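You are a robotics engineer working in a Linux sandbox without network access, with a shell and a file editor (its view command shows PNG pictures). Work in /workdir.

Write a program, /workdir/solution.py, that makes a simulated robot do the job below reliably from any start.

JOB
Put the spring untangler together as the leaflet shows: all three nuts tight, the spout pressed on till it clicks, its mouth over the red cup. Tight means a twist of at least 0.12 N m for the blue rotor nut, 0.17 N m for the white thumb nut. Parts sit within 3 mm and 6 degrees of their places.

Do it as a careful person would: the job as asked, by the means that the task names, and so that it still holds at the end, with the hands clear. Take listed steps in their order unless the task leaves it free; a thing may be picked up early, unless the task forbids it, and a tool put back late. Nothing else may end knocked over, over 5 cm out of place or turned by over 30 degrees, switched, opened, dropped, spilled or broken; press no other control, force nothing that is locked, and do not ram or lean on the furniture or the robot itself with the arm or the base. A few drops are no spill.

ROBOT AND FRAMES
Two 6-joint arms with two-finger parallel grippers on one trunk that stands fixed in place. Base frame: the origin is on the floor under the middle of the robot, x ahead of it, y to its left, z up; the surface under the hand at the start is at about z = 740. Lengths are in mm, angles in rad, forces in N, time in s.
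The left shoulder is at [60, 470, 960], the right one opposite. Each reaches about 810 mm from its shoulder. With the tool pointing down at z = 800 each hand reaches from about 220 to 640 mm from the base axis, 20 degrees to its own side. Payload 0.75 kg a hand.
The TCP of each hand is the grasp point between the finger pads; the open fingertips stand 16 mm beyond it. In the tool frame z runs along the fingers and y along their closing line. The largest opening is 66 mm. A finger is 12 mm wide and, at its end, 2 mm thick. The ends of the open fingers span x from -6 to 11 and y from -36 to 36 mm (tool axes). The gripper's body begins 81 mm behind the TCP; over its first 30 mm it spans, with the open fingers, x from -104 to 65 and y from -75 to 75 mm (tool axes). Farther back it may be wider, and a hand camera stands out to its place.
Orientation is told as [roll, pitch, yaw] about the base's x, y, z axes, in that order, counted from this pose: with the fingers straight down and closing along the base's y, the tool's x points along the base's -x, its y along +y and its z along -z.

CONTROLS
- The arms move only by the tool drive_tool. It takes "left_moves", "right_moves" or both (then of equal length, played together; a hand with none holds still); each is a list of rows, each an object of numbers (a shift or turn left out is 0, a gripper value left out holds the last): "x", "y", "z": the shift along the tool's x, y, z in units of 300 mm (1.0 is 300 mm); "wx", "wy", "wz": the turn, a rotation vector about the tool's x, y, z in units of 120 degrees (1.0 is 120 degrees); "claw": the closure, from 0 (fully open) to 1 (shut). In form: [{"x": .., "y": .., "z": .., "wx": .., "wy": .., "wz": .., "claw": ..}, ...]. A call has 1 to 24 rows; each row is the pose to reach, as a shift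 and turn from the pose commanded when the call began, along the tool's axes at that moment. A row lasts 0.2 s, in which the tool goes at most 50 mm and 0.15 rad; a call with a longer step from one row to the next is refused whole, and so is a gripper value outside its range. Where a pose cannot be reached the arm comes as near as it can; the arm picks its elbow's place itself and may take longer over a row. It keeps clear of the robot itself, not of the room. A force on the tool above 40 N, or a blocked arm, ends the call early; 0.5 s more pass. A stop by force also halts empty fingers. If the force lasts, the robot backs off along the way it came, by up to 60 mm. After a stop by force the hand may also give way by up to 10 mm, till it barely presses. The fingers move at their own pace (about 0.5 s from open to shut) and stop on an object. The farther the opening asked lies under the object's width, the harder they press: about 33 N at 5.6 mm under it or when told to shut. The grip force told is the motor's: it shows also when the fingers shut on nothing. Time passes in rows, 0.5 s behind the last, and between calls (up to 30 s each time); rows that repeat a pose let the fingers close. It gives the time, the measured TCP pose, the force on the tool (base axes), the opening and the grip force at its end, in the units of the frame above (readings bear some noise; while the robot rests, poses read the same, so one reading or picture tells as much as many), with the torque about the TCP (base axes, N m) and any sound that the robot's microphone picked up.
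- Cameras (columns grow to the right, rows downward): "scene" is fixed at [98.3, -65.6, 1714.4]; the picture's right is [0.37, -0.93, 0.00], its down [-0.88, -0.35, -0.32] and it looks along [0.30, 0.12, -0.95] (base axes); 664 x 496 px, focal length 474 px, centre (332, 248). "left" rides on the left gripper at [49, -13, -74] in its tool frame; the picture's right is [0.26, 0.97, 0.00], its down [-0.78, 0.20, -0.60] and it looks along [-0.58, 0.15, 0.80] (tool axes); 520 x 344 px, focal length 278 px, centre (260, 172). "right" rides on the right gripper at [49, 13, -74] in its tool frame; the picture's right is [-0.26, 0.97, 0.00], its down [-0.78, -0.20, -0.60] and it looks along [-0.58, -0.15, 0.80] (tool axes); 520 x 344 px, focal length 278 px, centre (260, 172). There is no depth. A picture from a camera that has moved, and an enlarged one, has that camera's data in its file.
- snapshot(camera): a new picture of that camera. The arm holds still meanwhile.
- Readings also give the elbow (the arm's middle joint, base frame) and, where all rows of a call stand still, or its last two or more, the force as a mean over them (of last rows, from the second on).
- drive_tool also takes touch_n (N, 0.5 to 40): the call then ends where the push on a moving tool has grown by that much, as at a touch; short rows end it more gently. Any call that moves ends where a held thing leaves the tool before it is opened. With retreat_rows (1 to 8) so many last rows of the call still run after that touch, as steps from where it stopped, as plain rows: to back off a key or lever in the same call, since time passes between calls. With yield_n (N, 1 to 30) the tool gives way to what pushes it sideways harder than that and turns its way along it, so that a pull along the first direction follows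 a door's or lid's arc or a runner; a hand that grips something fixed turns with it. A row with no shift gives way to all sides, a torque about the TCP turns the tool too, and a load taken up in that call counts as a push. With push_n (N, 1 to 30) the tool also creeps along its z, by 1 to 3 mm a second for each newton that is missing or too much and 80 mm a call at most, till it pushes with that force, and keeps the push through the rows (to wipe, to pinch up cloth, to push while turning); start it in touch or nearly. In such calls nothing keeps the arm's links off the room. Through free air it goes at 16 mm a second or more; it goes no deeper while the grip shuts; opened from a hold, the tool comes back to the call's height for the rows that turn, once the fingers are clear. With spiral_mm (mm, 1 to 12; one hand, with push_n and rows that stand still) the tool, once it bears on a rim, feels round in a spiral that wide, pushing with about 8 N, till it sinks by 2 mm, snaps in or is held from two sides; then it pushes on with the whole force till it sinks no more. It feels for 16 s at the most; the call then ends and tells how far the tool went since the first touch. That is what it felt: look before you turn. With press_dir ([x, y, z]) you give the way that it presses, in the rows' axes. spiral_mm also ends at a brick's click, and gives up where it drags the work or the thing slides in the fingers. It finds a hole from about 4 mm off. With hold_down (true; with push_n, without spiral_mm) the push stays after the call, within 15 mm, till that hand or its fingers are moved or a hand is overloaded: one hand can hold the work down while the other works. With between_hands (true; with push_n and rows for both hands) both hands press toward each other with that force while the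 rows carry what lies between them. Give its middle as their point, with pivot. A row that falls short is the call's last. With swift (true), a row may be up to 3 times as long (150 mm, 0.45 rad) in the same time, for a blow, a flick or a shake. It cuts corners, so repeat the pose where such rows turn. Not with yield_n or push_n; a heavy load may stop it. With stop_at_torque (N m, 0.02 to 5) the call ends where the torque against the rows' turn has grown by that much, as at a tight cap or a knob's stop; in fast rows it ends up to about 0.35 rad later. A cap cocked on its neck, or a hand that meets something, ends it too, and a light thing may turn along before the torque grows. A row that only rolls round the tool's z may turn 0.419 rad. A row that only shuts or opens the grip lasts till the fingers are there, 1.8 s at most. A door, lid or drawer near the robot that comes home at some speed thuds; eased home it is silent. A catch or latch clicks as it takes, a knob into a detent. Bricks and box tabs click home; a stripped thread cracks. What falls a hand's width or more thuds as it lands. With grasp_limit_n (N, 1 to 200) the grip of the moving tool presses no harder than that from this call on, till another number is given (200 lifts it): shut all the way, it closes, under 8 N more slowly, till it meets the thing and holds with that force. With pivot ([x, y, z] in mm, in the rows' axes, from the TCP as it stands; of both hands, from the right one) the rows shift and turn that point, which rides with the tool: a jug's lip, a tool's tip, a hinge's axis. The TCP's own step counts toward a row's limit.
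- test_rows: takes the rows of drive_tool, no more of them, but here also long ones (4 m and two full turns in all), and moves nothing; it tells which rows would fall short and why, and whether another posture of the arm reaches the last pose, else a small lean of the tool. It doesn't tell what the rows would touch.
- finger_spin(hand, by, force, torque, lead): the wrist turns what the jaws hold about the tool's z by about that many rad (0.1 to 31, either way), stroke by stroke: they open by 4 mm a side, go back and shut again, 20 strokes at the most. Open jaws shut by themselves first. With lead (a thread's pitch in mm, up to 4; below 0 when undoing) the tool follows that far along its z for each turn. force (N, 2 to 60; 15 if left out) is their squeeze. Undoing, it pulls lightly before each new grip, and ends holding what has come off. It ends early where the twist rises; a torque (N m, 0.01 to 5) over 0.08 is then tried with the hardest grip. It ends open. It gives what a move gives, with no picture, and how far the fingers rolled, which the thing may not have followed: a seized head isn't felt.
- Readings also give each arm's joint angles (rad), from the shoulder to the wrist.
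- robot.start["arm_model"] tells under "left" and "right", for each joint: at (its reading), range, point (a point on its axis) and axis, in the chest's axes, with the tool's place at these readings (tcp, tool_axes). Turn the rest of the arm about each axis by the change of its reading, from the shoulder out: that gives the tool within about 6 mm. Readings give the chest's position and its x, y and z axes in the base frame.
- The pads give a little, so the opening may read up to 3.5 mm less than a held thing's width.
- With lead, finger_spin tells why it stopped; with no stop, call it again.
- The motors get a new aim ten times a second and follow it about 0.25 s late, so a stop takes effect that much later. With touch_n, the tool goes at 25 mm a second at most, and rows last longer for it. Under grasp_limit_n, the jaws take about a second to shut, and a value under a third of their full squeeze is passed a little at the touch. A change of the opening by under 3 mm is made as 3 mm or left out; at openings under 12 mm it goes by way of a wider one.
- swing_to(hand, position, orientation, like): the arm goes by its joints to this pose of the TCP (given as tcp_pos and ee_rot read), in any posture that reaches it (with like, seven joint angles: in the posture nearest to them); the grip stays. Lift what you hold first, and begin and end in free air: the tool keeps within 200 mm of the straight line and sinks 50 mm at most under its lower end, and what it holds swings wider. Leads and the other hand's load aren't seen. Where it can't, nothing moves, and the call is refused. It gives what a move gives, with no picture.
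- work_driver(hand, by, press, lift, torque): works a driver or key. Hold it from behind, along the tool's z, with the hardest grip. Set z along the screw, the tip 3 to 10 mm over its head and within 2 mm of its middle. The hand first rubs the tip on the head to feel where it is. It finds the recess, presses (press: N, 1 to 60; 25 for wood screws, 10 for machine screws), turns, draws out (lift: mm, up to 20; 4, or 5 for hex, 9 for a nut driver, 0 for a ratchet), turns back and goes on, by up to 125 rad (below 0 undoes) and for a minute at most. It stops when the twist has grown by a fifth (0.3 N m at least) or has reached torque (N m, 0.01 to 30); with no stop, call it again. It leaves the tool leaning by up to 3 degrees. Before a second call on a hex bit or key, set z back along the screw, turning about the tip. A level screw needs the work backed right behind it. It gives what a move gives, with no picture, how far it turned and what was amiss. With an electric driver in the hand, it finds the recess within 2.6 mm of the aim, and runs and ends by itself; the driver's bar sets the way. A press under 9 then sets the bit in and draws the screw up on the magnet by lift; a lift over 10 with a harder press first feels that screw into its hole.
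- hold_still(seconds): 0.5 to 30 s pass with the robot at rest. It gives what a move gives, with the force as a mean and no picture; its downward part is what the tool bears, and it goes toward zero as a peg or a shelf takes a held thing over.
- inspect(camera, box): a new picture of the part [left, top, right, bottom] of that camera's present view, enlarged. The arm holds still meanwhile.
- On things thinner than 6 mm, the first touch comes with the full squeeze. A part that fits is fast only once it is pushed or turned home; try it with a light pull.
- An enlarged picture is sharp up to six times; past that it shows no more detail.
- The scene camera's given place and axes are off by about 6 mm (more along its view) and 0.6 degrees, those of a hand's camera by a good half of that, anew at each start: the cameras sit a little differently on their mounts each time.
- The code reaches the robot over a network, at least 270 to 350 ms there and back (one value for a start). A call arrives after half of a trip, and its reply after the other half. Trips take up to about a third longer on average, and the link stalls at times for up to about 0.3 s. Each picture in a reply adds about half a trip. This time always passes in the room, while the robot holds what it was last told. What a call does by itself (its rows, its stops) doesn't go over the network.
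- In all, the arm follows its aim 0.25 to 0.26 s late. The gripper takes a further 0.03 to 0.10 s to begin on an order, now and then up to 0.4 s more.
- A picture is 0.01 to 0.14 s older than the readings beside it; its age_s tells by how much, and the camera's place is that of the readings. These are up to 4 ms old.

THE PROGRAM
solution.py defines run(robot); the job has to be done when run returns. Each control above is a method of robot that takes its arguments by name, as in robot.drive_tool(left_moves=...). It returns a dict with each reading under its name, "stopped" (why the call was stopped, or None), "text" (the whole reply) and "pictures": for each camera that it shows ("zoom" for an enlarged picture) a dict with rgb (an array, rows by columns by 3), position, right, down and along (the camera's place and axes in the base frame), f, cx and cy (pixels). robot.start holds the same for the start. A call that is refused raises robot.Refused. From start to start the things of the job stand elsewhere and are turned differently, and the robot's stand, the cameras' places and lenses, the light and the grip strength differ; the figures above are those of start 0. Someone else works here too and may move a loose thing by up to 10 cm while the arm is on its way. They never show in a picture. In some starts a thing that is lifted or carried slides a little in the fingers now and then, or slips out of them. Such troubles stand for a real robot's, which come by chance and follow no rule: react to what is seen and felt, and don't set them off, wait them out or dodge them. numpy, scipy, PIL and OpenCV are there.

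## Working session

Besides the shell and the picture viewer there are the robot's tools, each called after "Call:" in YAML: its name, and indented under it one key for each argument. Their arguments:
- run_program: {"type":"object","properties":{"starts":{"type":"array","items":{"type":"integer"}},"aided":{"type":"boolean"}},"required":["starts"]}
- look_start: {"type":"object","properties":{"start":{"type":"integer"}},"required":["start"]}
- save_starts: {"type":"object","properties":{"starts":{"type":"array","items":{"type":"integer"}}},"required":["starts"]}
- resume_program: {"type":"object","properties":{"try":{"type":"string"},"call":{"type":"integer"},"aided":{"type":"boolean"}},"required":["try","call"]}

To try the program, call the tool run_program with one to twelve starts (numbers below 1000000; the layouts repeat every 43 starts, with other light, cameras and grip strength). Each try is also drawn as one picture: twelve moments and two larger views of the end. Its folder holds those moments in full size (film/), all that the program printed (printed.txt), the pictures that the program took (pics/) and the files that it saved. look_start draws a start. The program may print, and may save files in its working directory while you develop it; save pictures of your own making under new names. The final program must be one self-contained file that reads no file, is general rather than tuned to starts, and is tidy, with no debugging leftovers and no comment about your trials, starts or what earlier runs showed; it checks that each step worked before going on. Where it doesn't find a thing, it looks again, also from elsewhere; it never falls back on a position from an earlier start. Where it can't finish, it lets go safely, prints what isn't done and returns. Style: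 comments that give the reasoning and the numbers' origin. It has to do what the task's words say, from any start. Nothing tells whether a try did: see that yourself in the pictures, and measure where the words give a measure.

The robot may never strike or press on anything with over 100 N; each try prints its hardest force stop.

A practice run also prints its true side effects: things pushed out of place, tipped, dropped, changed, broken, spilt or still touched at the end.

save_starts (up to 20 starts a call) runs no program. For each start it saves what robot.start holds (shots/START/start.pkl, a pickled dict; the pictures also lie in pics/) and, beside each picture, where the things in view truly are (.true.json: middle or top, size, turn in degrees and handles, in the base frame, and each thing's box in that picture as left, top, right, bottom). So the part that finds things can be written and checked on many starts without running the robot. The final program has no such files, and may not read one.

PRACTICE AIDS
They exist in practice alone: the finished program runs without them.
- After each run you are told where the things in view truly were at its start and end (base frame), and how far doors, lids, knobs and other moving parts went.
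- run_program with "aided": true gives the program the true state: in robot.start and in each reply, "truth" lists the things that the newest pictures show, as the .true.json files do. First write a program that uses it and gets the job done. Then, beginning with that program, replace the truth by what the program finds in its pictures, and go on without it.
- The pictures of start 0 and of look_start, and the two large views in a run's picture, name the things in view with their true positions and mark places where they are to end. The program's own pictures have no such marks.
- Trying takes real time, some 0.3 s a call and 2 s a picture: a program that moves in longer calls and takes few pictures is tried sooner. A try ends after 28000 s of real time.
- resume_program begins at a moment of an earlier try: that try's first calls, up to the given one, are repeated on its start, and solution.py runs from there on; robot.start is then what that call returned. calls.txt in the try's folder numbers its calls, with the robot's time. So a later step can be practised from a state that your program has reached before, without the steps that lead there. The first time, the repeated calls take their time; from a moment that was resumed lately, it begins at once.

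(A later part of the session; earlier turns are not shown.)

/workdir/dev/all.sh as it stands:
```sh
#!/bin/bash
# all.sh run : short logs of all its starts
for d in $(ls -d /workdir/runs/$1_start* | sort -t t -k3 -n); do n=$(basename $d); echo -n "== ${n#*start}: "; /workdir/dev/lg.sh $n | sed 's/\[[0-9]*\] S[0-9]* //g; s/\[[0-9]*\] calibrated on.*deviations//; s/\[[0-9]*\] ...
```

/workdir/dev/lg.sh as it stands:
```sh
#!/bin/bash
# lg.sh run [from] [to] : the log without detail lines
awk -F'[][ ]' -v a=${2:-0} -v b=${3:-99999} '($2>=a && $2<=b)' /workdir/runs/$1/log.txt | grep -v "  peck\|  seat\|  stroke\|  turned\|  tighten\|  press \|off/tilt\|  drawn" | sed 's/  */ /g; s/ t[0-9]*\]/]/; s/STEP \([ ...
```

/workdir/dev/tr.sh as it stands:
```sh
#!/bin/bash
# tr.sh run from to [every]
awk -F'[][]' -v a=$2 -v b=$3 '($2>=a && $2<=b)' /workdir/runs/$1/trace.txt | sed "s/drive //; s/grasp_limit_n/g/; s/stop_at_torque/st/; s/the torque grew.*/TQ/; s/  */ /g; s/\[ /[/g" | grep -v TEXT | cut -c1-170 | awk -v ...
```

Call:
run_program:
  starts: [15,6,13,3,18,19,4,5,8,9,12,16]

```text
start 15: the program ran to its end; ended at 1953 s after 1081 calls; force stops 0; side effects: none; picture: runs/031_start15/film.png
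truly, at the start (base frame, mm): untangler base middle [460.0, -64.0, 823.0], turned -90.0 degrees; orange rotor middle [287.0, 30.0, 748.0], turned -30.0 degrees; clear drum middle [547.0, 110.0, 775.0], turned -67.0 degrees; black drum lid middle [389.0, 140.0, 751.0], turned -95.0 degrees; red catch cup middle [325.0, -61.0, 764.0], turned 45.0 degrees; yellow funnel middle [335.0, -184.0, 766.0], turned 66.0 degrees; blue rotor nut middle [581.0, -104.0, 747.0], turned 126.0 degrees; white thumb nut middle [258.0, -216.0, 747.0], turned 104.0 degrees; white thumb nut middle [232.0, -295.0, 747.0], turned -98.0 degrees; grey outlet spout middle [427.0, -201.0, 749.0], turned -137.0 degrees; return spring middle [530.0, -385.0, 762.0], turned -90.0 degrees; red spacer middle [473.0, -385.0, 750.0], turned -90.0 degrees; return spring middle [530.0, -440.0, 762.0], turned -90.0 degrees; brass thumb nut middle [413.0, -383.0, 747.0], turned -90.0 degrees; red spacer middle [473.0, -440.0, 750.0], turned -90.0 degrees; brass thumb nut middle [413.0, -443.0, 747.0], turned -90.0 degrees
truly, at the end (base frame, mm): untangler base middle [399.0, 80.0, 823.0], turned -61.0 degrees; orange rotor middle [382.0, 110.0, 829.0], turned -166.0 degrees; clear drum middle [382.0, 110.0, 847.0], turned -115.0 degrees; black drum lid middle [383.0, 110.0, 893.0], turned -61.0 degrees; red catch cup middle [427.0, 29.0, 836.0], turned -47.0 degrees; yellow funnel middle [374.0, 126.0, 913.0], turned 95.0 degrees; white thumb nut middle [428.0, 135.0, 897.0], turned 112.0 degrees; white thumb nut middle [337.0, 85.0, 897.0], turned 7.0 degrees; grey outlet spout middle [410.0, 61.0, 907.0], turned -62.0 degrees; steel lever middle [280.0, -443.0, 754.0], turned 180.0 degrees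; ram bar middle [350.0, -440.0, 747.0], turned -90.0 degrees; brass thumb nut middle [413.0, -383.0, 747.0], turned -90.0 degrees; brass thumb nut middle [413.0, -443.0, 747.0], turned -90.0 degrees; black ball knob middle [280.0, -590.0, 753.0], turned -90.0 degrees; brass die middle [350.0, -590.0, 751.0], turned -90.0 degrees; red spacer middle [473.0, -385.0, 750.0], turned -90.0 degrees
[1081 t1953] END at step 14 of 14

start 6: the program ran to its end; ended at 1667 s after 938 calls; force stops 1, the hardest at 40 N; side effects: none; picture: runs/031_start6/film.png
truly, at the start (base frame, mm): untangler base middle [521.0, 75.0, 823.0], turned 59.0 degrees; orange rotor middle [344.0, 157.0, 748.0], turned -86.0 degrees; clear drum middle [568.0, 254.0, 775.0], turned -173.0 degrees; black drum lid middle [399.0, 289.0, 751.0], turned -97.0 degrees; red catch cup middle [374.0, -76.0, 764.0], turned -176.0 degrees; yellow funnel middle [587.0, -126.0, 778.0], turned 87.0 degrees; blue rotor nut middle [276.0, 206.0, 747.0], turned -175.0 degrees; white thumb nut middle [432.0, -140.0, 747.0], turned 63.0 degrees; white thumb nut middle [527.0, -183.0, 747.0], turned -86.0 degrees; grey outlet spout middle [316.0, 58.0, 749.0], turned 22.0 degrees; brass thumb nut middle [463.0, -233.0, 747.0], turned -90.0 degrees; steel lever middle [330.0, -293.0, 754.0], turned -180.0 degrees; ram bar middle [400.0, -290.0, 747.0], turned -90.0 degrees; peg board middle [535.0, -101.0, 759.0], turned -90.0 degrees; brass thumb nut middle [463.0, -293.0, 747.0], turned -90.0 degrees; red spacer middle [523.0, -235.0, 750.0], turned -90.0 degrees
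truly, at the end (base frame, mm): untangler base middle [349.0, 130.0, 823.0], turned 69.0 degrees; clear drum middle [336.0, 99.0, 847.0], turned -122.0 degrees; black drum lid middle [336.0, 99.0, 893.0], turned 69.0 degrees; red catch cup middle [369.0, 183.0, 836.0], turned 179.0 degrees; yellow funnel middle [330.0, 82.0, 913.0], turned 123.0 degrees; white thumb nut middle [288.0, 116.0, 897.0], turned 126.0 degrees; white thumb nut middle [385.0, 79.0, 897.0], turned 49.0 degrees; grey outlet spout middle [357.0, 151.0, 907.0], turned 69.0 degrees; black ball knob middle [330.0, -440.0, 753.0], turned -90.0 degrees; steel lever middle [330.0, -293.0, 754.0], turned -180.0 degrees; brass die middle [400.0, -440.0, 751.0], turned -90.0 degrees; ram bar middle [400.0, -290.0, 747.0], turned -90.0 degrees; blue bridge middle [383.0, -610.0, 765.0], turned -90.0 degrees; brass thumb nut middle [463.0, -293.0, 747.0], turned -90.0 degrees; brass thumb nut middle [463.0, -233.0, 747.0], turned -90.0 degrees
[938 t1666] END at step 14 of 14

start 13: the program ran to its end; ended at 2203 s after 1199 calls; force stops 0; side effects: none; picture: runs/031_start13/film.png
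truly, at the start (base frame, mm): untangler base middle [555.0, -11.0, 823.0], turned -111.0 degrees; orange rotor middle [454.0, 166.0, 748.0], turned 0.0 degrees; clear drum middle [572.0, 186.0, 775.0], turned -91.0 degrees; black drum lid middle [351.0, 156.0, 751.0], turned -14.0 degrees; red catch cup middle [423.0, -275.0, 764.0], turned 98.0 degrees; yellow funnel middle [329.0, -212.0, 766.0], turned -162.0 degrees; blue rotor nut middle [411.0, -4.0, 747.0], turned 45.0 degrees; white thumb nut middle [412.0, -65.0, 747.0], turned 120.0 degrees; white thumb nut middle [366.0, -215.0, 747.0], turned 115.0 degrees; grey outlet spout middle [347.0, -76.0, 749.0], turned -18.0 degrees; peg board middle [535.0, -201.0, 759.0], turned -90.0 degrees; brass thumb nut middle [463.0, -333.0, 747.0], turned -90.0 degrees; ram bar middle [400.0, -390.0, 747.0], turned -90.0 degrees; steel lever middle [330.0, -393.0, 754.0], turned -180.0 degrees; red spacer middle [523.0, -335.0, 750.0], turned -90.0 degrees; brass thumb nut middle [463.0, -393.0, 747.0], turned -90.0 degrees
truly, at the end (base frame, mm): untangler base middle [393.0, 95.0, 823.0], turned -80.0 degrees; orange rotor middle [387.0, 129.0, 829.0], turned 160.0 degrees; clear drum middle [387.0, 129.0, 847.0], turned -37.0 degrees; black drum lid middle [388.0, 128.0, 893.0], turned -80.0 degrees; red catch cup middle [404.0, 38.0, 836.0], turned -117.0 degrees; yellow funnel middle [384.0, 146.0, 913.0], turned 89.0 degrees; white thumb nut middle [438.0, 137.0, 897.0], turned 56.0 degrees; white thumb nut middle [336.0, 119.0, 897.0], turned 73.0 degrees; grey outlet spout middle [397.0, 73.0, 907.0], turned -81.0 degrees; steel lever middle [330.0, -393.0, 754.0], turned -180.0 degrees; black ball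 knob middle [330.0, -540.0, 753.0], turned -90.0 degrees; ram bar middle [400.0, -390.0, 747.0], turned -90.0 degrees; brass die middle [400.0, -540.0, 751.0], turned -90.0 degrees; brass thumb nut middle [463.0, -393.0, 747.0], turned -90.0 degrees; brass thumb nut middle [463.0, -333.0, 747.0], turned -90.0 degrees; red spacer middle [523.0, -390.0, 750.0], turned -90.0 degrees
[1199 t2203] END at step 14 of 14

start 3: the program ran to its end; ended at 1765 s after 972 calls; force stops 0; side effects: none; picture: runs/031_start3/film.png
truly, at the start (base frame, mm): untangler base middle [548.0, -30.0, 823.0], turned -77.0 degrees; orange rotor middle [383.0, 46.0, 748.0], turned -52.0 degrees; clear drum middle [591.0, 152.0, 775.0], turned -38.0 degrees; black drum lid middle [408.0, 200.0, 751.0], turned -145.0 degrees; red catch cup middle [382.0, -255.0, 764.0], turned 0.0 degrees; yellow funnel middle [357.0, -46.0, 766.0], turned -4.0 degrees; blue rotor nut middle [427.0, -74.0, 747.0], turned -57.0 degrees; white thumb nut middle [354.0, -182.0, 747.0], turned 20.0 degrees; white thumb nut middle [402.0, -175.0, 747.0], turned 119.0 degrees; grey outlet spout middle [351.0, 54.0, 758.0], turned 167.0 degrees; brass thumb nut middle [463.0, -333.0, 747.0], turned -90.0 degrees; peg board middle [535.0, -201.0, 759.0], turned -90.0 degrees; ram bar middle [400.0, -390.0, 747.0], turned -90.0 degrees; steel lever middle [330.0, -393.0, 754.0], turned 180.0 degrees; red spacer middle [523.0, -335.0, 750.0], turned -90.0 degrees; brass thumb nut middle [463.0, -393.0, 747.0], turned -90.0 degrees
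truly, at the end (base frame, mm): untangler base middle [453.0, 103.0, 823.0], turned -48.0 degrees; orange rotor middle [430.0, 128.0, 829.0], turned 117.0 degrees; clear drum middle [430.0, 129.0, 847.0], turned 21.0 degrees; black drum lid middle [430.0, 128.0, 893.0], turned -48.0 degrees; red catch cup middle [491.0, 60.0, 836.0], turned 154.0 degrees; yellow funnel middle [418.0, 142.0, 913.0], turned 8.0 degrees; white thumb nut middle [469.0, 163.0, 897.0], turned 53.0 degrees; white thumb nut middle [391.0, 93.0, 897.0], turned -140.0 degrees; grey outlet spout middle [468.0, 87.0, 907.0], turned -48.0 degrees; steel lever middle [330.0, -393.0, 754.0], turned 180.0 degrees; black ball knob middle [330.0, -540.0, 753.0], turned -90.0 degrees; ram bar middle [400.0, -390.0, 747.0], turned -90.0 degrees; brass die middle [400.0, -540.0, 751.0], turned -90.0 degrees; brass thumb nut middle [463.0, -393.0, 747.0], turned -90.0 degrees; brass thumb nut middle [463.0, -333.0, 747.0], turned -90.0 degrees; red spacer middle [523.0, -390.0, 750.0], turned -90.0 degrees
[972 t1765] END at step 14 of 14

start 18: the program ran to its end; ended at 1581 s after 865 calls; force stops 0; side effects: none; picture: runs/031_start18/film.png
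truly, at the start (base frame, mm): untangler base middle [508.0, 83.0, 823.0], turned -97.0 degrees; orange rotor middle [337.0, 130.0, 748.0], turned 88.0 degrees; clear drum middle [542.0, 246.0, 775.0], turned 10.0 degrees; black drum lid middle [346.0, 309.0, 751.0], turned -23.0 degrees; red catch cup middle [384.0, -166.0, 764.0], turned 68.0 degrees; yellow funnel middle [435.0, -70.0, 766.0], turned 142.0 degrees; blue rotor nut middle [337.0, -33.0, 747.0], turned 65.0 degrees; white thumb nut middle [290.0, -77.0, 747.0], turned -101.0 degrees; white thumb nut middle [306.0, -161.0, 747.0], turned -16.0 degrees; grey outlet spout middle [336.0, 62.0, 749.0], turned 160.0 degrees; steel lever middle [330.0, -293.0, 754.0], turned -180.0 degrees; ram bar middle [400.0, -290.0, 747.0], turned -90.0 degrees; brass thumb nut middle [463.0, -233.0, 747.0], turned -90.0 degrees; peg board middle [505.0, -99.0, 759.0], turned -96.0 degrees; brass thumb nut middle [463.0, -293.0, 747.0], turned -90.0 degrees; red spacer middle [523.0, -235.0, 750.0], turned -90.0 degrees
truly, at the end (base frame, mm): untangler base middle [448.0, 130.0, 823.0], turned -85.0 degrees; clear drum middle [444.0, 163.0, 847.0], turned -52.0 degrees; black drum lid middle [445.0, 163.0, 893.0], turned -85.0 degrees; red catch cup middle [454.0, 73.0, 836.0], turned 178.0 degrees; yellow funnel middle [443.0, 181.0, 913.0], turned 148.0 degrees; white thumb nut middle [496.0, 168.0, 897.0], turned 149.0 degrees; white thumb nut middle [393.0, 159.0, 897.0], turned 79.0 degrees; grey outlet spout middle [450.0, 107.0, 907.0], turned -85.0 degrees; black ball knob middle [330.0, -440.0, 753.0], turned -90.0 degrees; steel lever middle [330.0, -293.0, 754.0], turned -180.0 degrees; brass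 die middle [400.0, -440.0, 751.0], turned -90.0 degrees; ram bar middle [400.0, -290.0, 747.0], turned -90.0 degrees; brass thumb nut middle [463.0, -293.0, 747.0], turned -90.0 degrees; blue bridge middle [383.0, -610.0, 765.0], turned -90.0 degrees; brass thumb nut middle [463.0, -233.0, 747.0], turned -90.0 degrees
[865 t1580] END at step 14 of 14

start 19: the program ran to its end; ended at 1809 s after 1073 calls; force stops 0; side effects: none; picture: runs/031_start19/film.png
truly, at the start (base frame, mm): untangler base middle [471.0, 48.0, 823.0], turned -152.0 degrees; orange rotor middle [254.0, 99.0, 748.0], turned -126.0 degrees; clear drum middle [498.0, 233.0, 775.0], turned -41.0 degrees; black drum lid middle [333.0, 229.0, 751.0], turned -90.0 degrees; red catch cup middle [348.0, -138.0, 764.0], turned -86.0 degrees; yellow funnel middle [435.0, -212.0, 766.0], turned -76.0 degrees; blue rotor nut middle [232.0, 219.0, 747.0], turned 5.0 degrees; white thumb nut middle [226.0, -158.0, 747.0], turned -123.0 degrees; white thumb nut middle [356.0, -229.0, 747.0], turned 145.0 degrees; grey outlet spout middle [340.0, -39.0, 749.0], turned -60.0 degrees; peg board middle [472.0, -138.0, 759.0], turned -81.0 degrees; brass thumb nut middle [413.0, -283.0, 747.0], turned -90.0 degrees; steel lever middle [280.0, -343.0, 754.0], turned -180.0 degrees; ram bar middle [350.0, -340.0, 747.0], turned -90.0 degrees; red spacer middle [473.0, -285.0, 750.0], turned -90.0 degrees; brass thumb nut middle [413.0, -343.0, 747.0], turned -90.0 degrees
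truly, at the end (base frame, mm): untangler base middle [397.0, 171.0, 823.0], turned 172.0 degrees; orange rotor middle [430.0, 166.0, 829.0], turned -84.0 degrees; clear drum middle [430.0, 166.0, 847.0], turned 56.0 degrees; black drum lid middle [430.0, 166.0, 893.0], turned 173.0 degrees; red catch cup middle [340.0, 177.0, 836.0], turned -79.0 degrees; yellow funnel middle [448.0, 163.0, 913.0], turned 37.0 degrees; white thumb nut middle [424.0, 115.0, 897.0], turned 102.0 degrees; white thumb nut middle [437.0, 218.0, 897.0], turned -56.0 degrees; grey outlet spout middle [375.0, 173.0, 907.0], turned 172.0 degrees; steel lever middle [280.0, -343.0, 754.0], turned -180.0 degrees; black ball knob middle [280.0, -490.0, 753.0], turned -90.0 degrees; ram bar middle [350.0, -340.0, 747.0], turned -90.0 degrees; brass die middle [350.0, -490.0, 751.0], turned -90.0 degrees; brass thumb nut middle [413.0, -343.0, 747.0], turned -90.0 degrees; brass thumb nut middle [413.0, -283.0, 747.0], turned -90.0 degrees; red spacer middle [473.0, -340.0, 750.0], turned -90.0 degrees
[1073 t1809] END at step 14 of 14

start 4: the program ran to its end; ended at 2151 s after 1175 calls; force stops 0; side effects: none; picture: runs/031_start4/film.png
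truly, at the start (base frame, mm): untangler base middle [468.0, 55.0, 823.0], turned 6.0 degrees; orange rotor middle [418.0, 176.0, 748.0], turned 81.0 degrees; clear drum middle [437.0, 293.0, 775.0], turned -150.0 degrees; black drum lid middle [294.0, 319.0, 751.0], turned -90.0 degrees; red catch cup middle [283.0, -138.0, 764.0], turned 159.0 degrees; yellow funnel middle [305.0, 0.0, 766.0], turned 119.0 degrees; blue rotor nut middle [413.0, -185.0, 747.0], turned -90.0 degrees; white thumb nut middle [385.0, -97.0, 747.0], turned 46.0 degrees; white thumb nut middle [259.0, 135.0, 747.0], turned -153.0 degrees; grey outlet spout middle [320.0, 136.0, 749.0], turned 93.0 degrees; brass thumb nut middle [413.0, -233.0, 747.0], turned -90.0 degrees; ram bar middle [350.0, -290.0, 747.0], turned -90.0 degrees; steel lever middle [280.0, -293.0, 754.0], turned 180.0 degrees; peg board middle [485.0, -101.0, 759.0], turned -90.0 degrees; red spacer middle [473.0, -235.0, 750.0], turned -90.0 degrees; brass thumb nut middle [413.0, -293.0, 747.0], turned -90.0 degrees
truly, at the end (base frame, mm): untangler base middle [426.0, 134.0, 823.0], turned -3.0 degrees; orange rotor middle [392.0, 136.0, 829.0], turned 11.0 degrees; clear drum middle [391.0, 137.0, 847.0], turned 128.0 degrees; black drum lid middle [392.0, 136.0, 893.0], turned -3.0 degrees; red catch cup middle [484.0, 131.0, 836.0], turned -54.0 degrees; yellow funnel middle [374.0, 137.0, 913.0], turned -49.0 degrees; blue rotor nut middle [392.0, 136.0, 844.0], turned 58.0 degrees; white thumb nut middle [389.0, 84.0, 897.0], turned -78.0 degrees; white thumb nut middle [395.0, 188.0, 897.0], turned -74.0 degrees; grey outlet spout middle [448.0, 133.0, 907.0], turned -3.0 degrees; black ball knob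 middle [280.0, -440.0, 753.0], turned -90.0 degrees; steel lever middle [280.0, -293.0, 754.0], turned 180.0 degrees; brass die middle [350.0, -440.0, 751.0], turned -90.0 degrees; ram bar middle [350.0, -290.0, 747.0], turned -90.0 degrees; brass thumb nut middle [413.0, -293.0, 747.0], turned -90.0 degrees; blue bridge middle [332.0, -610.0, 765.0], turned -90.0 degrees
[1175 t2151] END at step 14 of 14

start 5: the program ran to its end; ended at 2309 s after 1600 calls; force stops 0; side effects: none; picture: runs/031_start5/film.png
truly, at the start (base frame, mm): untangler base middle [506.0, 64.0, 823.0], turned -83.0 degrees; orange rotor middle [260.0, 173.0, 748.0], turned -113.0 degrees; clear drum middle [561.0, 283.0, 775.0], turned 91.0 degrees; black drum lid middle [305.0, 289.0, 751.0], turned -77.0 degrees; red catch cup middle [282.0, -52.0, 764.0], turned 5.0 degrees; yellow funnel middle [375.0, 24.0, 766.0], turned -22.0 degrees; blue rotor nut middle [279.0, 58.0, 747.0], turned -80.0 degrees; white thumb nut middle [386.0, -58.0, 747.0], turned -70.0 degrees; white thumb nut middle [444.0, 252.0, 747.0], turned -27.0 degrees; grey outlet spout middle [379.0, -185.0, 749.0], turned 151.0 degrees; peg board middle [479.0, -105.0, 759.0], turned -90.0 degrees; brass thumb nut middle [413.0, -233.0, 747.0], turned -90.0 degrees; return spring middle [530.0, -235.0, 762.0], turned -90.0 degrees; ram bar middle [350.0, -290.0, 747.0], turned -90.0 degrees; brass thumb nut middle [413.0, -293.0, 747.0], turned -90.0 degrees; steel lever middle [280.0, -293.0, 754.0], turned 180.0 degrees
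truly, at the end (base frame, mm): untangler base middle [470.0, 136.0, 823.0], turned -72.0 degrees; orange rotor middle [460.0, 168.0, 829.0], turned 2.0 degrees; clear drum middle [460.0, 168.0, 847.0], turned 33.0 degrees; black drum lid middle [461.0, 168.0, 893.0], turned -72.0 degrees; red catch cup middle [487.0, 80.0, 836.0], turned 22.0 degrees; yellow funnel middle [375.0, 24.0, 766.0], turned -22.0 degrees; white thumb nut middle [410.0, 152.0, 897.0], turned 134.0 degrees; white thumb nut middle [510.0, 184.0, 897.0], turned -138.0 degrees; grey outlet spout middle [484.0, 93.0, 866.0], turned -68.0 degrees; black ball knob middle [280.0, -440.0, 753.0], turned -90.0 degrees; steel lever middle [280.0, -293.0, 754.0], turned 180.0 degrees; brass die middle [350.0, -440.0, 751.0], turned -90.0 degrees; ram bar middle [350.0, -290.0, 747.0], turned -90.0 degrees; brass thumb nut middle [413.0, -293.0, 747.0], turned -90.0 degrees; blue bridge middle [332.0, -610.0, 765.0], turned -90.0 degrees; brass thumb nut middle [413.0, -234.0, 747.0], turned -89.0 degrees
[1600 t2308] END at step 11 of 14

start 8: the program ran to its end; ended at 2008 s after 1169 calls; force stops 0; side effects: none; picture: runs/031_start8/film.png
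truly, at the start (base frame, mm): untangler base middle [468.0, 113.0, 823.0], turned 87.0 degrees; orange rotor middle [239.0, 152.0, 748.0], turned 90.0 degrees; clear drum middle [518.0, 300.0, 775.0], turned -96.0 degrees; black drum lid middle [362.0, 296.0, 751.0], turned 169.0 degrees; red catch cup middle [295.0, -141.0, 764.0], turned -56.0 degrees; yellow funnel middle [511.0, -147.0, 778.0], turned 130.0 degrees; blue rotor nut middle [275.0, -11.0, 747.0], turned 7.0 degrees; white thumb nut middle [363.0, -102.0, 747.0], turned 64.0 degrees; white thumb nut middle [349.0, 183.0, 747.0], turned 176.0 degrees; grey outlet spout middle [334.0, 97.0, 749.0], turned 91.0 degrees; brass thumb nut middle [413.0, -233.0, 747.0], turned -90.0 degrees; ram bar middle [350.0, -290.0, 747.0], turned -90.0 degrees; steel lever middle [280.0, -293.0, 754.0], turned 180.0 degrees; peg board middle [524.0, -104.0, 759.0], turned -90.0 degrees; red spacer middle [473.0, -235.0, 750.0], turned -90.0 degrees; return spring middle [530.0, -235.0, 762.0], turned -90.0 degrees
truly, at the end (base frame, mm): untangler base middle [388.0, 173.0, 823.0], turned 111.0 degrees; orange rotor middle [400.0, 142.0, 829.0], turned 3.0 degrees; clear drum middle [400.0, 142.0, 847.0], turned -166.0 degrees; black drum lid middle [401.0, 141.0, 893.0], turned 111.0 degrees; red catch cup middle [368.0, 227.0, 836.0], turned -7.0 degrees; yellow funnel middle [407.0, 125.0, 913.0], turned -134.0 degrees; white thumb nut middle [449.0, 160.0, 897.0], turned 157.0 degrees; white thumb nut middle [352.0, 123.0, 897.0], turned -126.0 degrees; grey outlet spout middle [381.0, 194.0, 907.0], turned 110.0 degrees; black ball knob middle [280.0, -440.0, 753.0], turned -90.0 degrees; steel lever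 middle [280.0, -293.0, 754.0], turned 180.0 degrees; brass die middle [350.0, -440.0, 751.0], turned -90.0 degrees; ram bar middle [350.0, -290.0, 747.0], turned -90.0 degrees; brass thumb nut middle [413.0, -293.0, 747.0], turned -90.0 degrees; blue bridge middle [332.0, -610.0, 765.0], turned -90.0 degrees; brass thumb nut middle [413.0, -233.0, 747.0], turned -90.0 degrees
[1169 t2008] END at step 14 of 14

start 9: the program ran to its end; ended at 1915 s after 1188 calls; force stops 0; side effects: none; picture: runs/031_start9/film.png
truly, at the start (base frame, mm): untangler base middle [535.0, 63.0, 823.0], turned -91.0 degrees; orange rotor middle [365.0, 62.0, 748.0], turned -62.0 degrees; clear drum middle [593.0, 245.0, 775.0], turned -14.0 degrees; black drum lid middle [335.0, 205.0, 751.0], turned 80.0 degrees; red catch cup middle [433.0, -161.0, 764.0], turned 144.0 degrees; yellow funnel middle [605.0, -199.0, 766.0], turned 90.0 degrees; blue rotor nut middle [386.0, -43.0, 747.0], turned -35.0 degrees; white thumb nut middle [281.0, 16.0, 747.0], turned -158.0 degrees; white thumb nut middle [339.0, -30.0, 747.0], turned 105.0 degrees; grey outlet spout middle [454.0, -77.0, 749.0], turned 93.0 degrees; brass thumb nut middle [463.0, -283.0, 747.0], turned -90.0 degrees; ram bar middle [400.0, -340.0, 747.0], turned -90.0 degrees; steel lever middle [330.0, -343.0, 754.0], turned -180.0 degrees; peg board middle [557.0, -124.0, 759.0], turned -91.0 degrees; red spacer middle [523.0, -285.0, 750.0], turned -90.0 degrees; brass thumb nut middle [463.0, -343.0, 747.0], turned -90.0 degrees
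truly, at the end (base frame, mm): untangler base middle [464.0, 125.0, 823.0], turned -76.0 degrees; orange rotor middle [456.0, 158.0, 829.0], turned 178.0 degrees; clear drum middle [455.0, 159.0, 847.0], turned 57.0 degrees; black drum lid middle [456.0, 158.0, 893.0], turned -76.0 degrees; red catch cup middle [478.0, 69.0, 836.0], turned -76.0 degrees; yellow funnel middle [605.0, -199.0, 766.0], turned 90.0 degrees; white thumb nut middle [506.0, 171.0, 897.0], turned 173.0 degrees; white thumb nut middle [405.0, 146.0, 897.0], turned 166.0 degrees; grey outlet spout middle [525.0, 132.0, 756.0], turned -121.0 degrees; steel lever middle [330.0, -343.0, 754.0], turned -180.0 degrees; black ball knob middle [330.0, -490.0, 753.0], turned -90.0 degrees; ram bar middle [400.0, -340.0, 747.0], turned -90.0 degrees; brass die middle [400.0, -490.0, 751.0], turned -90.0 degrees; brass thumb nut middle [463.0, -343.0, 747.0], turned -90.0 degrees; brass thumb nut middle [463.0, -283.0, 747.0], turned -90.0 degrees; red spacer middle [523.0, -340.0, 750.0], turned -90.0 degrees
[1188 t1915] END at step 11 of 14

start 12: the program ran to its end; ended at 2318 s after 1538 calls; force stops 0; side effects: unt funnel on the floor; picture: runs/031_start12/film.png
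truly, at the start (base frame, mm): untangler base middle [489.0, 85.0, 823.0], turned 180.0 degrees; orange rotor middle [311.0, 209.0, 748.0], turned -35.0 degrees; clear drum middle [588.0, 251.0, 775.0], turned -75.0 degrees; black drum lid middle [450.0, 242.0, 751.0], turned -85.0 degrees; red catch cup middle [320.0, -51.0, 764.0], turned -145.0 degrees; yellow funnel middle [587.0, -112.0, 766.0], turned 59.0 degrees; blue rotor nut middle [337.0, -123.0, 747.0], turned -99.0 degrees; white thumb nut middle [300.0, 303.0, 747.0], turned 172.0 degrees; white thumb nut middle [327.0, 46.0, 747.0], turned 32.0 degrees; grey outlet spout middle [430.0, -174.0, 749.0], turned 123.0 degrees; peg board middle [517.0, -64.0, 759.0], turned -79.0 degrees; brass thumb nut middle [463.0, -233.0, 747.0], turned -90.0 degrees; steel lever middle [330.0, -293.0, 754.0], turned 180.0 degrees; ram bar middle [400.0, -290.0, 747.0], turned -90.0 degrees; brass thumb nut middle [463.0, -293.0, 747.0], turned -90.0 degrees; red spacer middle [523.0, -235.0, 750.0], turned -90.0 degrees
truly, at the end (base frame, mm): untangler base middle [389.0, 164.0, 823.0], turned 162.0 degrees; orange rotor middle [422.0, 153.0, 829.0], turned -18.0 degrees; clear drum middle [422.0, 154.0, 847.0], turned -95.0 degrees; black drum lid middle [422.0, 154.0, 893.0], turned 162.0 degrees; red catch cup middle [334.0, 181.0, 836.0], turned -129.0 degrees; yellow funnel middle [-7.0, -218.0, 64.0], turned 54.0 degrees; blue rotor nut middle [421.0, 154.0, 844.0], turned -163.0 degrees; white thumb nut middle [406.0, 104.0, 897.0], turned -114.0 degrees; white thumb nut middle [437.0, 203.0, 897.0], turned -14.0 degrees; grey outlet spout middle [369.0, 171.0, 907.0], turned 162.0 degrees; black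 ball knob middle [330.0, -440.0, 753.0], turned -90.0 degrees; steel lever middle [330.0, -293.0, 754.0], turned 180.0 degrees; brass die middle [400.0, -440.0, 751.0], turned -90.0 degrees; ram bar middle [400.0, -290.0, 747.0], turned -90.0 degrees; brass thumb nut middle [463.0, -293.0, 747.0], turned -90.0 degrees; blue bridge middle [382.0, -610.0, 765.0], turned -90.0 degrees
[1538 t2318] END at step 12 of 14

start 16: the program ran to its end; ended at 1473 s after 852 calls; force stops 0; side effects: none; picture: runs/031_start16/film.png
truly, at the start (base frame, mm): untangler base middle [517.0, -8.0, 823.0], turned -148.0 degrees; orange rotor middle [289.0, 42.0, 748.0], turned -95.0 degrees; clear drum middle [565.0, 173.0, 775.0], turned -85.0 degrees; black drum lid middle [441.0, 197.0, 751.0], turned -179.0 degrees; red catch cup middle [292.0, -239.0, 764.0], turned -179.0 degrees; yellow funnel middle [482.0, -181.0, 766.0], turned -102.0 degrees; blue rotor nut middle [351.0, 33.0, 747.0], turned -96.0 degrees; white thumb nut middle [278.0, -67.0, 747.0], turned -70.0 degrees; white thumb nut middle [378.0, -256.0, 747.0], turned 121.0 degrees; grey outlet spout middle [333.0, -116.0, 749.0], turned -124.0 degrees; brass thumb nut middle [463.0, -333.0, 747.0], turned -90.0 degrees; peg board middle [558.0, -204.0, 759.0], turned -89.0 degrees; red spacer middle [523.0, -335.0, 750.0], turned -90.0 degrees; ram bar middle [400.0, -390.0, 747.0], turned -90.0 degrees; brass thumb nut middle [463.0, -393.0, 747.0], turned -90.0 degrees; return spring middle [580.0, -335.0, 762.0], turned -90.0 degrees
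truly, at the end (base frame, mm): untangler base middle [374.0, -118.0, 823.0], turned -141.0 degrees; orange rotor middle [401.0, -97.0, 829.0], turned -156.0 degrees; clear drum middle [401.0, -98.0, 847.0], turned -138.0 degrees; black drum lid middle [388.0, -113.0, 893.0], turned -143.0 degrees; red catch cup middle [292.0, -239.0, 764.0], turned -179.0 degrees; yellow funnel middle [446.0, -238.0, 766.0], turned -102.0 degrees; blue rotor nut middle [401.0, -97.0, 844.0], turned 135.0 degrees; white thumb nut middle [278.0, -67.0, 747.0], turned -70.0 degrees; white thumb nut middle [378.0, -256.0, 747.0], turned 121.0 degrees; grey outlet spout middle [303.0, -17.0, 749.0], turned 0.0 degrees; steel lever middle [330.0, -393.0, 754.0], turned 180.0 degrees; black ball knob middle [330.0, -540.0, 753.0], turned -90.0 degrees; ram bar middle [400.0, -390.0, 747.0], turned -90.0 degrees; brass die middle [400.0, -540.0, 751.0], turned -90.0 degrees; brass thumb nut middle [463.0, -393.0, 747.0], turned -90.0 degrees; brass thumb nut middle [463.0, -333.0, 747.0], turned -90.0 degrees
[852 t1473] END at step 6 of 14
```

```bash
cd /workdir && dev/all.sh 031 1500
```

```text
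== 3:  mv spout l mv rotor l mv lid l [194] lid isn't where it was mv lid l [241] drag [-111 129] mm l mv blue nut r mv white nut r mv white nut r [868] pass left hand [972] END at step 14 of 14 
== 4:  mv rotor l mv spout l [184] spout has slipped out of fingers [219] drag [-47 77] mm l mv blue nut r mv white nut r [824] TEST DROP cup [826] cup has slipped out of fingers [855] base is nowhere to be seen [884] base is nowhere to be seen mv cup r [1040] pass left hand [1102] TEST DROP funnel [1104] funnel has slipped out of fingers [1175] END at step 14 of 14 
== 5:  [137] drag [-46 65] mm l mv white nut l [485] TEST DROP white nut [487] white nut has slipped out of fingers mv white nut r [801] pass left hand [827] TEST DROP spout [829] spout has slipped out of fingers [1106] spout is nowhere to be seen [1167] no hand can get at spout [1416] no hand can get at spout mv spout l [1534] spout isn't where it was [1599] no hand can get at spout [1600] END at step 11 of 14 
== 6:  mv rotor l mv spout l [190] drag [-156 55] mm l mv white nut r mv white nut r [653] left arm has no clear way [845] pass left hand [938] END at step 14 of 14 
== 8:  mv lid l mv white nut l mv spout l mv rotor l [238] drag [-82 57] mm l [264] drag [-36 31] mm l [306] TEST DROP rotor [308] rotor has slipped out of fingers [391] TEST DROP blue nut [393] blue nut has slipped out of fingers [582] TEST DROP drum [584] drum has slipped out of fingers [629] no hand can get at drum [701] lid has slipped out of fingers mv white nut r [1066] pass left hand [1169] END at step 14 of 14 
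== 9:  mv lid l [165] drag [-78 62] mm l mv blue nut r [736] TEST DROP cup [738] cup has slipped out of fingers mv cup r [815] no hand can get at cup [912] pass left hand [944] TEST DROP spout [946] spout has slipped out of fingers [986] no hand can get at spout [1043] no hand can get at spout [1104] no hand can get at spout mv spout l [1167] spout isn't where it was mv spout l [1187] spout isn't where it was [1188] END at step 11 of 14 
== 12:  mv rotor l mv lid l [184] drag [-98 76] mm l mv blue nut r [509] white nut isn't where it was [797] pass left hand [866] TEST DROP funnel [868] funnel has slipped out of fingers [994] no hand can get at funnel [1128] funnel is nowhere to be seen [1266] funnel is nowhere to be seen [1401] funnel is nowhere to be seen [1537] funnel is nowhere to be seen [1538] END at step 12 of 14 
== 13:  mv rotor l mv blue nut r mv lid r [221] drag [-161 119] mm l [255] drag [-118 75] mm l mv blue nut r mv blue nut r mv lid r mv white nut r mv funnel r mv white nut r [1085] pass left hand [1199] END at step 14 of 14 
== 15:  mv lid r mv rotor l [229] drag [-76 141] mm l mv blue nut r mv blue nut r mv white nut r mv white nut r mv spout r [971] pass left hand [1081] END at step 14 of 14 
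== 16:  mv spout r mv funnel r [188] drag [-138 -115] mm r [494] TEST DROP lid [496] lid has slipped out of fingers [570] base is nowhere to be seen [614] base is nowhere to be seen [754] base is nowhere to be seen [804] base is nowhere to be seen [851] base is nowhere to be seen [852] END at step 6 of 14 
== 18:  mv drum l [163] drag [-63 50] mm l mv white nut r mv white nut r [772] pass left hand [865] END at step 14 of 14 
== 19:  mv drum l mv lid l [188] drag [-86 121] mm l [221] drag [-34 52] mm l mv white nut r mv white nut r [967] pass left hand [1073] END at step 14 of 14 
```

```bash
cd /workdir && grep -n "stops so far\|force on\|stopped in" runs/031_start6/trace.txt | grep -v torque | grep -v TEXT | cut -c1-260 | head; dev/tr.sh 031_start6 638 668 | cut -c1-150
```

```text
165:[157] drive l 2 [307.  284.6 760.2] F [ 1.9 -0.5  3.5] M [ 0.22  0.23 -0.05] o 15.6 0.1 {'grasp_limit_n': 200} stopped in row 1 (left hand): the force on the tool passed its limit at 40 N (the readings are from after the stop); the commanded pose is now th
[638] l 2 [408.9 -9.7 812.5] F [-8.8 12.8 -0.3] M [-0.19 -0.12 0. ] o 37.1 0.0 
[639] l 5 [408.8 -8.9 778. ] F [3.3 -4.7 0.7] M [0.14 0.16 -0.02] o 37.1 0.0 
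[640] l 1 [409.5 -8.6 779.1] F [0.4 -0.5 -4.4] M [-0.22 -0.07 -0.01] o 37.1 0.1 
[641] l 1 [411.7 -9.1 782.9] F [7.7 -9.2 -2.6] M [0.07 0.1 0.03] o 37.1 0.0 
[641] home True 2
[642] fit white nut left f1062 e0.52 p0.94 n132 [-0.19 -0.14 -0.21] [0.54 0.14 -0. ] [411.14 -9.25 740.17] 0.1s
[643] l 7 [409.7 -9.3 760.8] F [-3.7 4.6 2.6] M [0.03 -0.02 -0.02] o 37.1 0.1 
[644] l 1 [410.9 -10.4 758.9] F [-0.8 1. 1.9] M [0.09 0.09 -0.01] o 37.1 0.1 
[645] l 1 [410.7 -9.8 757.7] F [-2.2 1.3 1.1] M [-0.1 -0.14 0.02] o 37.1 0.0 
[646] l 1 [410.7 -8.2 758.4] F [-4.1 5.2 1.5] M [-0.09 -0.02 -0.03] o 37.1 0.1 
[647] l 1 [410.2 -10.5 759.9] F [-8.9 11.8 1.2] M [-0.14 -0.18 0.01] o 37.1 0.1 
[648] l 1 [411.5 -10.1 760. ] F [0.4 0.3 1.1] M [0.19 0.19 0. ] o 37.1 0.1 
[649] l 1 [411.7 -9.9 759.9] F [0.2 1.1 0.5] M [-0.11 0.01 0.01] o 37.1 0.1 
[649] home True 6
[650] l 2 [411.9 -9.7 759.8] F [0.1 1.1 1.2] M [-0.03 -0.03 0.02] o 23.5 32.8 {'g': 200} 
[651] l 5 [411.9 -9.8 769. ] F [9.8 -11.5 -4.6] M [-0.12 -0.19 -0.02] o 23.5 32.9 
[652] l 6 [411.7 -9. 794.3] F [12. -15.6 -2.1] M [0.12 0.1 -0.02] o 23.5 33.2 
[653] fit white nut left f783 e0.59 p0.62 n102 [0.27 -0.56 1.14] [0.96 0.7 -0. ] [411.59 -8.9 775.9 ] 0.1s
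[653] # the left arm has no clear way
[654] l 1 [412.4 -10.4 799.2] F [-0.5 1.2 2.3] M [0.17 0.08 -0.03] o 23.5 32.7 
[655] l 5 [410.8 -9.4 807.1] F [3.8 -5.5 -3.9] M [-0.24 -0.1 0. ] o 23.5 32.9 
[656] l 6 [411.8 -11.1 831.4] F [9.8 -14.2 -1.4] M [0.16 0.05 -0.01] o 23.5 33.2 
[657] l 24 [257. 394.5 1102.4] F [3.8 -2.1 3. ] M [-0.13 -0.23 -0.01] o 23.5 33.2 
[658] l 1 [249.9 400.5 1100.2] F [4.4 -2.2 1.4] M [-0.13 -0.19 0.02] o 23.5 33.0 
[659] fit base scene f3809 e0.70 p0.93 n929 [0.03 -0.35 -0.52] [-0.03 0.07 -0.13] [336.46 100.45 739.35] 0.2s
[660] fit cup scene f4011 e0.98 p0.80 n269 [0.13 -0.12 0.07] [-0.29 -0.32 -0. ] [375.99 -73.68 740.07] 0.1s
[661] fit spout scene f4052 e0.60 p1.00 n187 [-0.53 0.07 0.35] [0.36 -1.02 0.43] [336.25 -21.61 752.48] 0.1s
[662] fit funnel scene f4011 e0.97 p0.99 n279 [0.02 0. 0.13] [-0.05 -0.1 -0. ] [588.97 -121.43 752.13] 0.1s
[663] l 24 [379.8 199. 1024.6] F [-5.7 4.7 -3.4] M [0.15 0.17 0.02] o 23.5 33.4 
[664] l 12 [383. 83.7 938.3] F [-5.9 7.4 -1.2] M [0.23 0.07 -0.01] o 23.5 33.0 
[665] fit base left f376 e0.67 p0.74 n669 [0. 0.31 -0.02] [0.12 0.05 -0.19] [335.83 100.65 739.85] 0.1s
[666] fit white nut left f789 e0.54 p0.68 n101 [0.17 -0.26 0.04] [-0.34 -0.67 -0. ] [382.57 83.64 917.82] 0.1s
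[667] l 4 [384.6 80. 932.7] F [1. -0.7 3.5] M [0.15 0.18 0. ] o 23.5 32.9 
[668] fit white nut left f789 e0.50 p0.70 n102 [-0.13 -0.52 0.06] [0.06 0.24 0. ] [384.45 80.09 912.54] 0.1s
```

```bash
cd /workdir && dev/tr.sh 031_start4 826 890 | grep "fit\|#" | cut -c1-130; echo; dev/tr.sh 031_start16 496 615 | grep "fit base\|fit lid\|#" | cut -c1-130
```

```text
[826] # the cup has slipped out of the fingers
[828] fit base scene f2185 e0.69 p0.86 n1075 [-0.47 -0.14 0.31] [-0.08 0.17 -0.05] [390.71 134.05 740.18] 0.2s
[829] fit spout scene f3186 e0.65 p1.00 n187 [-1.83 0.31 6.53] [-0.56 5.35 0.16] [250.28 -131.32 750.77] 0.1s
[830] fit funnel scene f3189 e0.93 p1.00 n278 [0.02 0.03 0.31] [0.05 0.03 0. ] [303.89 -1.37 740.31] 0.1s
[832] fit base left f407 e0.52 p0.56 n802 [-0.16 0.18 -0.04] [0.02 0.07 -0.1 ] [391.04 134.35 739.82] 0.2s
[833] fit base left f459 e0.44 p0.45 n698 [-0.06 0.03 -0.13] [0.03 0.04 -0.04] [391.03 134.39 739.74] 0.1s
[835] fit base left f505 e0.26 p0.30 n942 [-0.11 -0.3 0.06] [-0.03 0.06 -0.08] [390.96 134.06 739.93] 0.3s
[849] fit base scene f2158 e0.69 p0.86 n1075 [2.71 4.24 0.26] [-0.06 0.19 -3.5 ] [390.62 134.08 740.26] 0.4s
[851] fit base left f485 e0.22 p0.02 n739 [0.4 0.04 -0.01] [-0.03 0.02 -0.03] [391.19 134.15 739.99] 0.3s
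[853] fit base left f392 e0.46 p0.52 n683 [0.22 0.22 -0.07] [0.02 0.09 -0.07] [391.02 134.34 739.93] 0.2s
[855] fit base left f382 e0.40 p0.46 n841 [0.35 -0.03 -0.11] [-0.03 0.07 -0.07] [391.13 134.08 739.89] 0.2s
[855] # the base is nowhere to be seen
[857] fit base scene f2185 e0.69 p0.86 n1075 [-0.09 -0.1 0.26] [-0.08 0.17 -0.01] [390.69 134.04 740.26] 0.2s
[858] fit spout scene f3186 e0.65 p1.00 n187 [-1.83 0.38 6.55] [-0.39 5.33 0.1 ] [250.27 -131.31 750.69] 0.1s
[859] fit funnel scene f3189 e0.93 p1.00 n278 [0.02 0.03 0.31] [0.05 0.04 0. ] [303.89 -1.37 740.31] 0.1s
[861] fit base left f442 e0.43 p0.42 n665 [0.23 -0.04 0.07] [0.01 0.03 -0.35] [391.02 134.08 740.07] 0.2s
[863] fit base left f464 e0.32 p0.09 n705 [0.31 1.57 -0.05] [-0.09 0.09 -0.64] [391.19 135.68 739.95] 0.3s
[877] fit base scene f2158 e0.69 p0.86 n1075 [2.74 4.23 0.23] [-0.06 0.18 -3.5 ] [390.64 134.07 740.23] 0.2s
[879] fit base left f451 e0.38 p0.34 n924 [-0.1 0.64 0.02] [0.03 0.01 0.19] [390.74 134.76 740.02] 0.2s
[882] fit base left f480 e0.37 p0.22 n771 [0.36 0.34 0.04] [0.01 0.11 -0.08] [391.18 134.44 740.04] 0.2s
[884] fit base left f430 e0.35 p0.33 n916 [0.48 -0.45 0.07] [-0.03 0.07 -0.08] [391.25 133.64 740.07] 0.2s
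[884] # the base is nowhere to be seen
[886] fit base scene f2185 e0.69 p0.86 n1075 [-0.12 -0.09 0.28] [-0.08 0.17 -0.02] [390.67 134.04 740.28] 0.2s
[887] fit spout scene f3186 e0.66 p1.00 n187 [-1.82 0.34 6.52] [-0.6 5.34 0.1 ] [250.29 -131.32 750.74] 0.1s
[888] fit funnel scene f3189 e0.93 p1.00 n278 [0.02 0.03 0.3 ] [0.05 0.03 0. ] [303.9 -1.37 740.3 ] 0.1s

[496] # the lid has slipped out of the fingers
[498] fit base scene f2398 e0.37 p0.38 n1378 [-0.88 0.76 -0.9 ] [-0.04 0.61 0.17] [407.96 -97.22 739.08] 0.2s
[505] fit base right f393 e0.35 p0.41 n1017 [0.53 -0.25 -0.07] [-0.01 0.03 0.06] [406.23 -97.32 739.91] 0.2s
[508] fit base right f447 e0.33 p0.23 n1023 [0.61 1.01 -0.03] [-0.05 0.06 -0.38] [406.95 -98.35 739.95] 0.3s
[522] fit base scene f2383 e0.39 p0.38 n1375 [2.55 -2.63 -3.79] [-0.01 0.3 -1.05] [408.36 -97.85 736.21] 0.4s
[529] fit base left f503 e0.22 p0.11 n339 [2.5 -2. 1.82] [-1.93 0.51 11.21] [391.45 -50.49 741.82] 0.2s
[530] fit base left f664 e0.21 p0.08 n694 [-0.17 -14.29 -1.1 ] [0.31 -0.05 21.39] [645.08 107.02 738.9 ] 0.2s
[537] fit base left f555 e0.56 p0.36 n977 [-3.39 -1.12 0.97] [0.12 0.01 -1.37] [405.97 -97.03 740.97] 0.3s
[538] fit base left f777 e0.31 p0.66 n375 [21.45 0.05 -4.6 ] [0.8 -0.39 -0.92] [336.15 -152.08 735.4 ] 0.2s
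[545] fit base left f783 e0.23 p0.12 n341 [-2.06 -5.01 2.67] [-0.26 1.26 1.16] [412.97 9.57 742.67] 0.4s
[552] fit base left f724 e0.19 p0.12 n390 [-8.73 -15.96 -0.2 ] [-0.15 -0.54 21.14] [421.08 -29.31 739.8 ] 0.3s
[560] fit base right f756 e0.17 p0.16 n848 [-14.47 -12.36 0.51] [-0.4 0.14 17.79] [631.39 47.91 740.51] 0.3s
[561] fit base right f555 e0.22 p0.42 n218 [13.03 -2.54 -0.72] [-1.08 0.28 -8.72] [681.21 -98.56 739.28] 0.2s
[569] fit base right f505 e0.44 p0.35 n960 [3.79 -2.96 0.05] [0.32 -0.06 -1.66] [407.2 -98.39 740.05] 0.2s
[570] fit base right f416 e0.20 p0.18 n1136 [0.87 0.96 -3.42] [1.18 -0.06 -5.67] [303.14 -258.66 736.58] 0.3s
[570] # the base is nowhere to be seen
[573] fit base scene f2398 e0.38 p0.38 n1377 [-0.76 0.81 -1.32] [-0.04 0.41 0.24] [407.9 -97.34 738.66] 0.4s
[581] fit base right f396 e0.35 p0.31 n1283 [0.73 -0.21 -0.05] [-0.04 0.02 0.25] [406.1 -97.47 739.93] 0.3s
[584] fit base right f430 e0.34 p0.33 n1240 [-0.01 -0. 0.05] [0.03 -0. -0.1 ] [406.8 -97.17 740.04] 0.2s
[598] fit base scene f2383 e0.40 p0.38 n1375 [2.58 -2.7 -3.71] [0.03 0.21 -1. ] [408.28 -97.82 736.29] 0.3s
[605] fit base left f620 e0.78 p0.75 n134 [-11.6 -4.17 -0.58] [0.18 -0.07 -0.95] [353.7 -140.6 739.42] 0.2s
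[608] fit base right f443 e0.14 p0.14 n1278 [-13.59 -3.22 0.04] [-0. 0.01 3.75] [345.49 -150.79 740.04] 0.3s
[611] fit base right f398 e0.21 p0.18 n1253 [-1.11 9.68 0. ] [-0.01 0.01 4.28] [347.05 -132.91 740. ] 0.3s
[614] fit base right f430 e0.19 p0.09 n1249 [-2.32 0.3 0.01] [-0. -0.03 1.19] [352.02 -140.96 740.01] 0.2s
[614] # the base is nowhere to be seen
```

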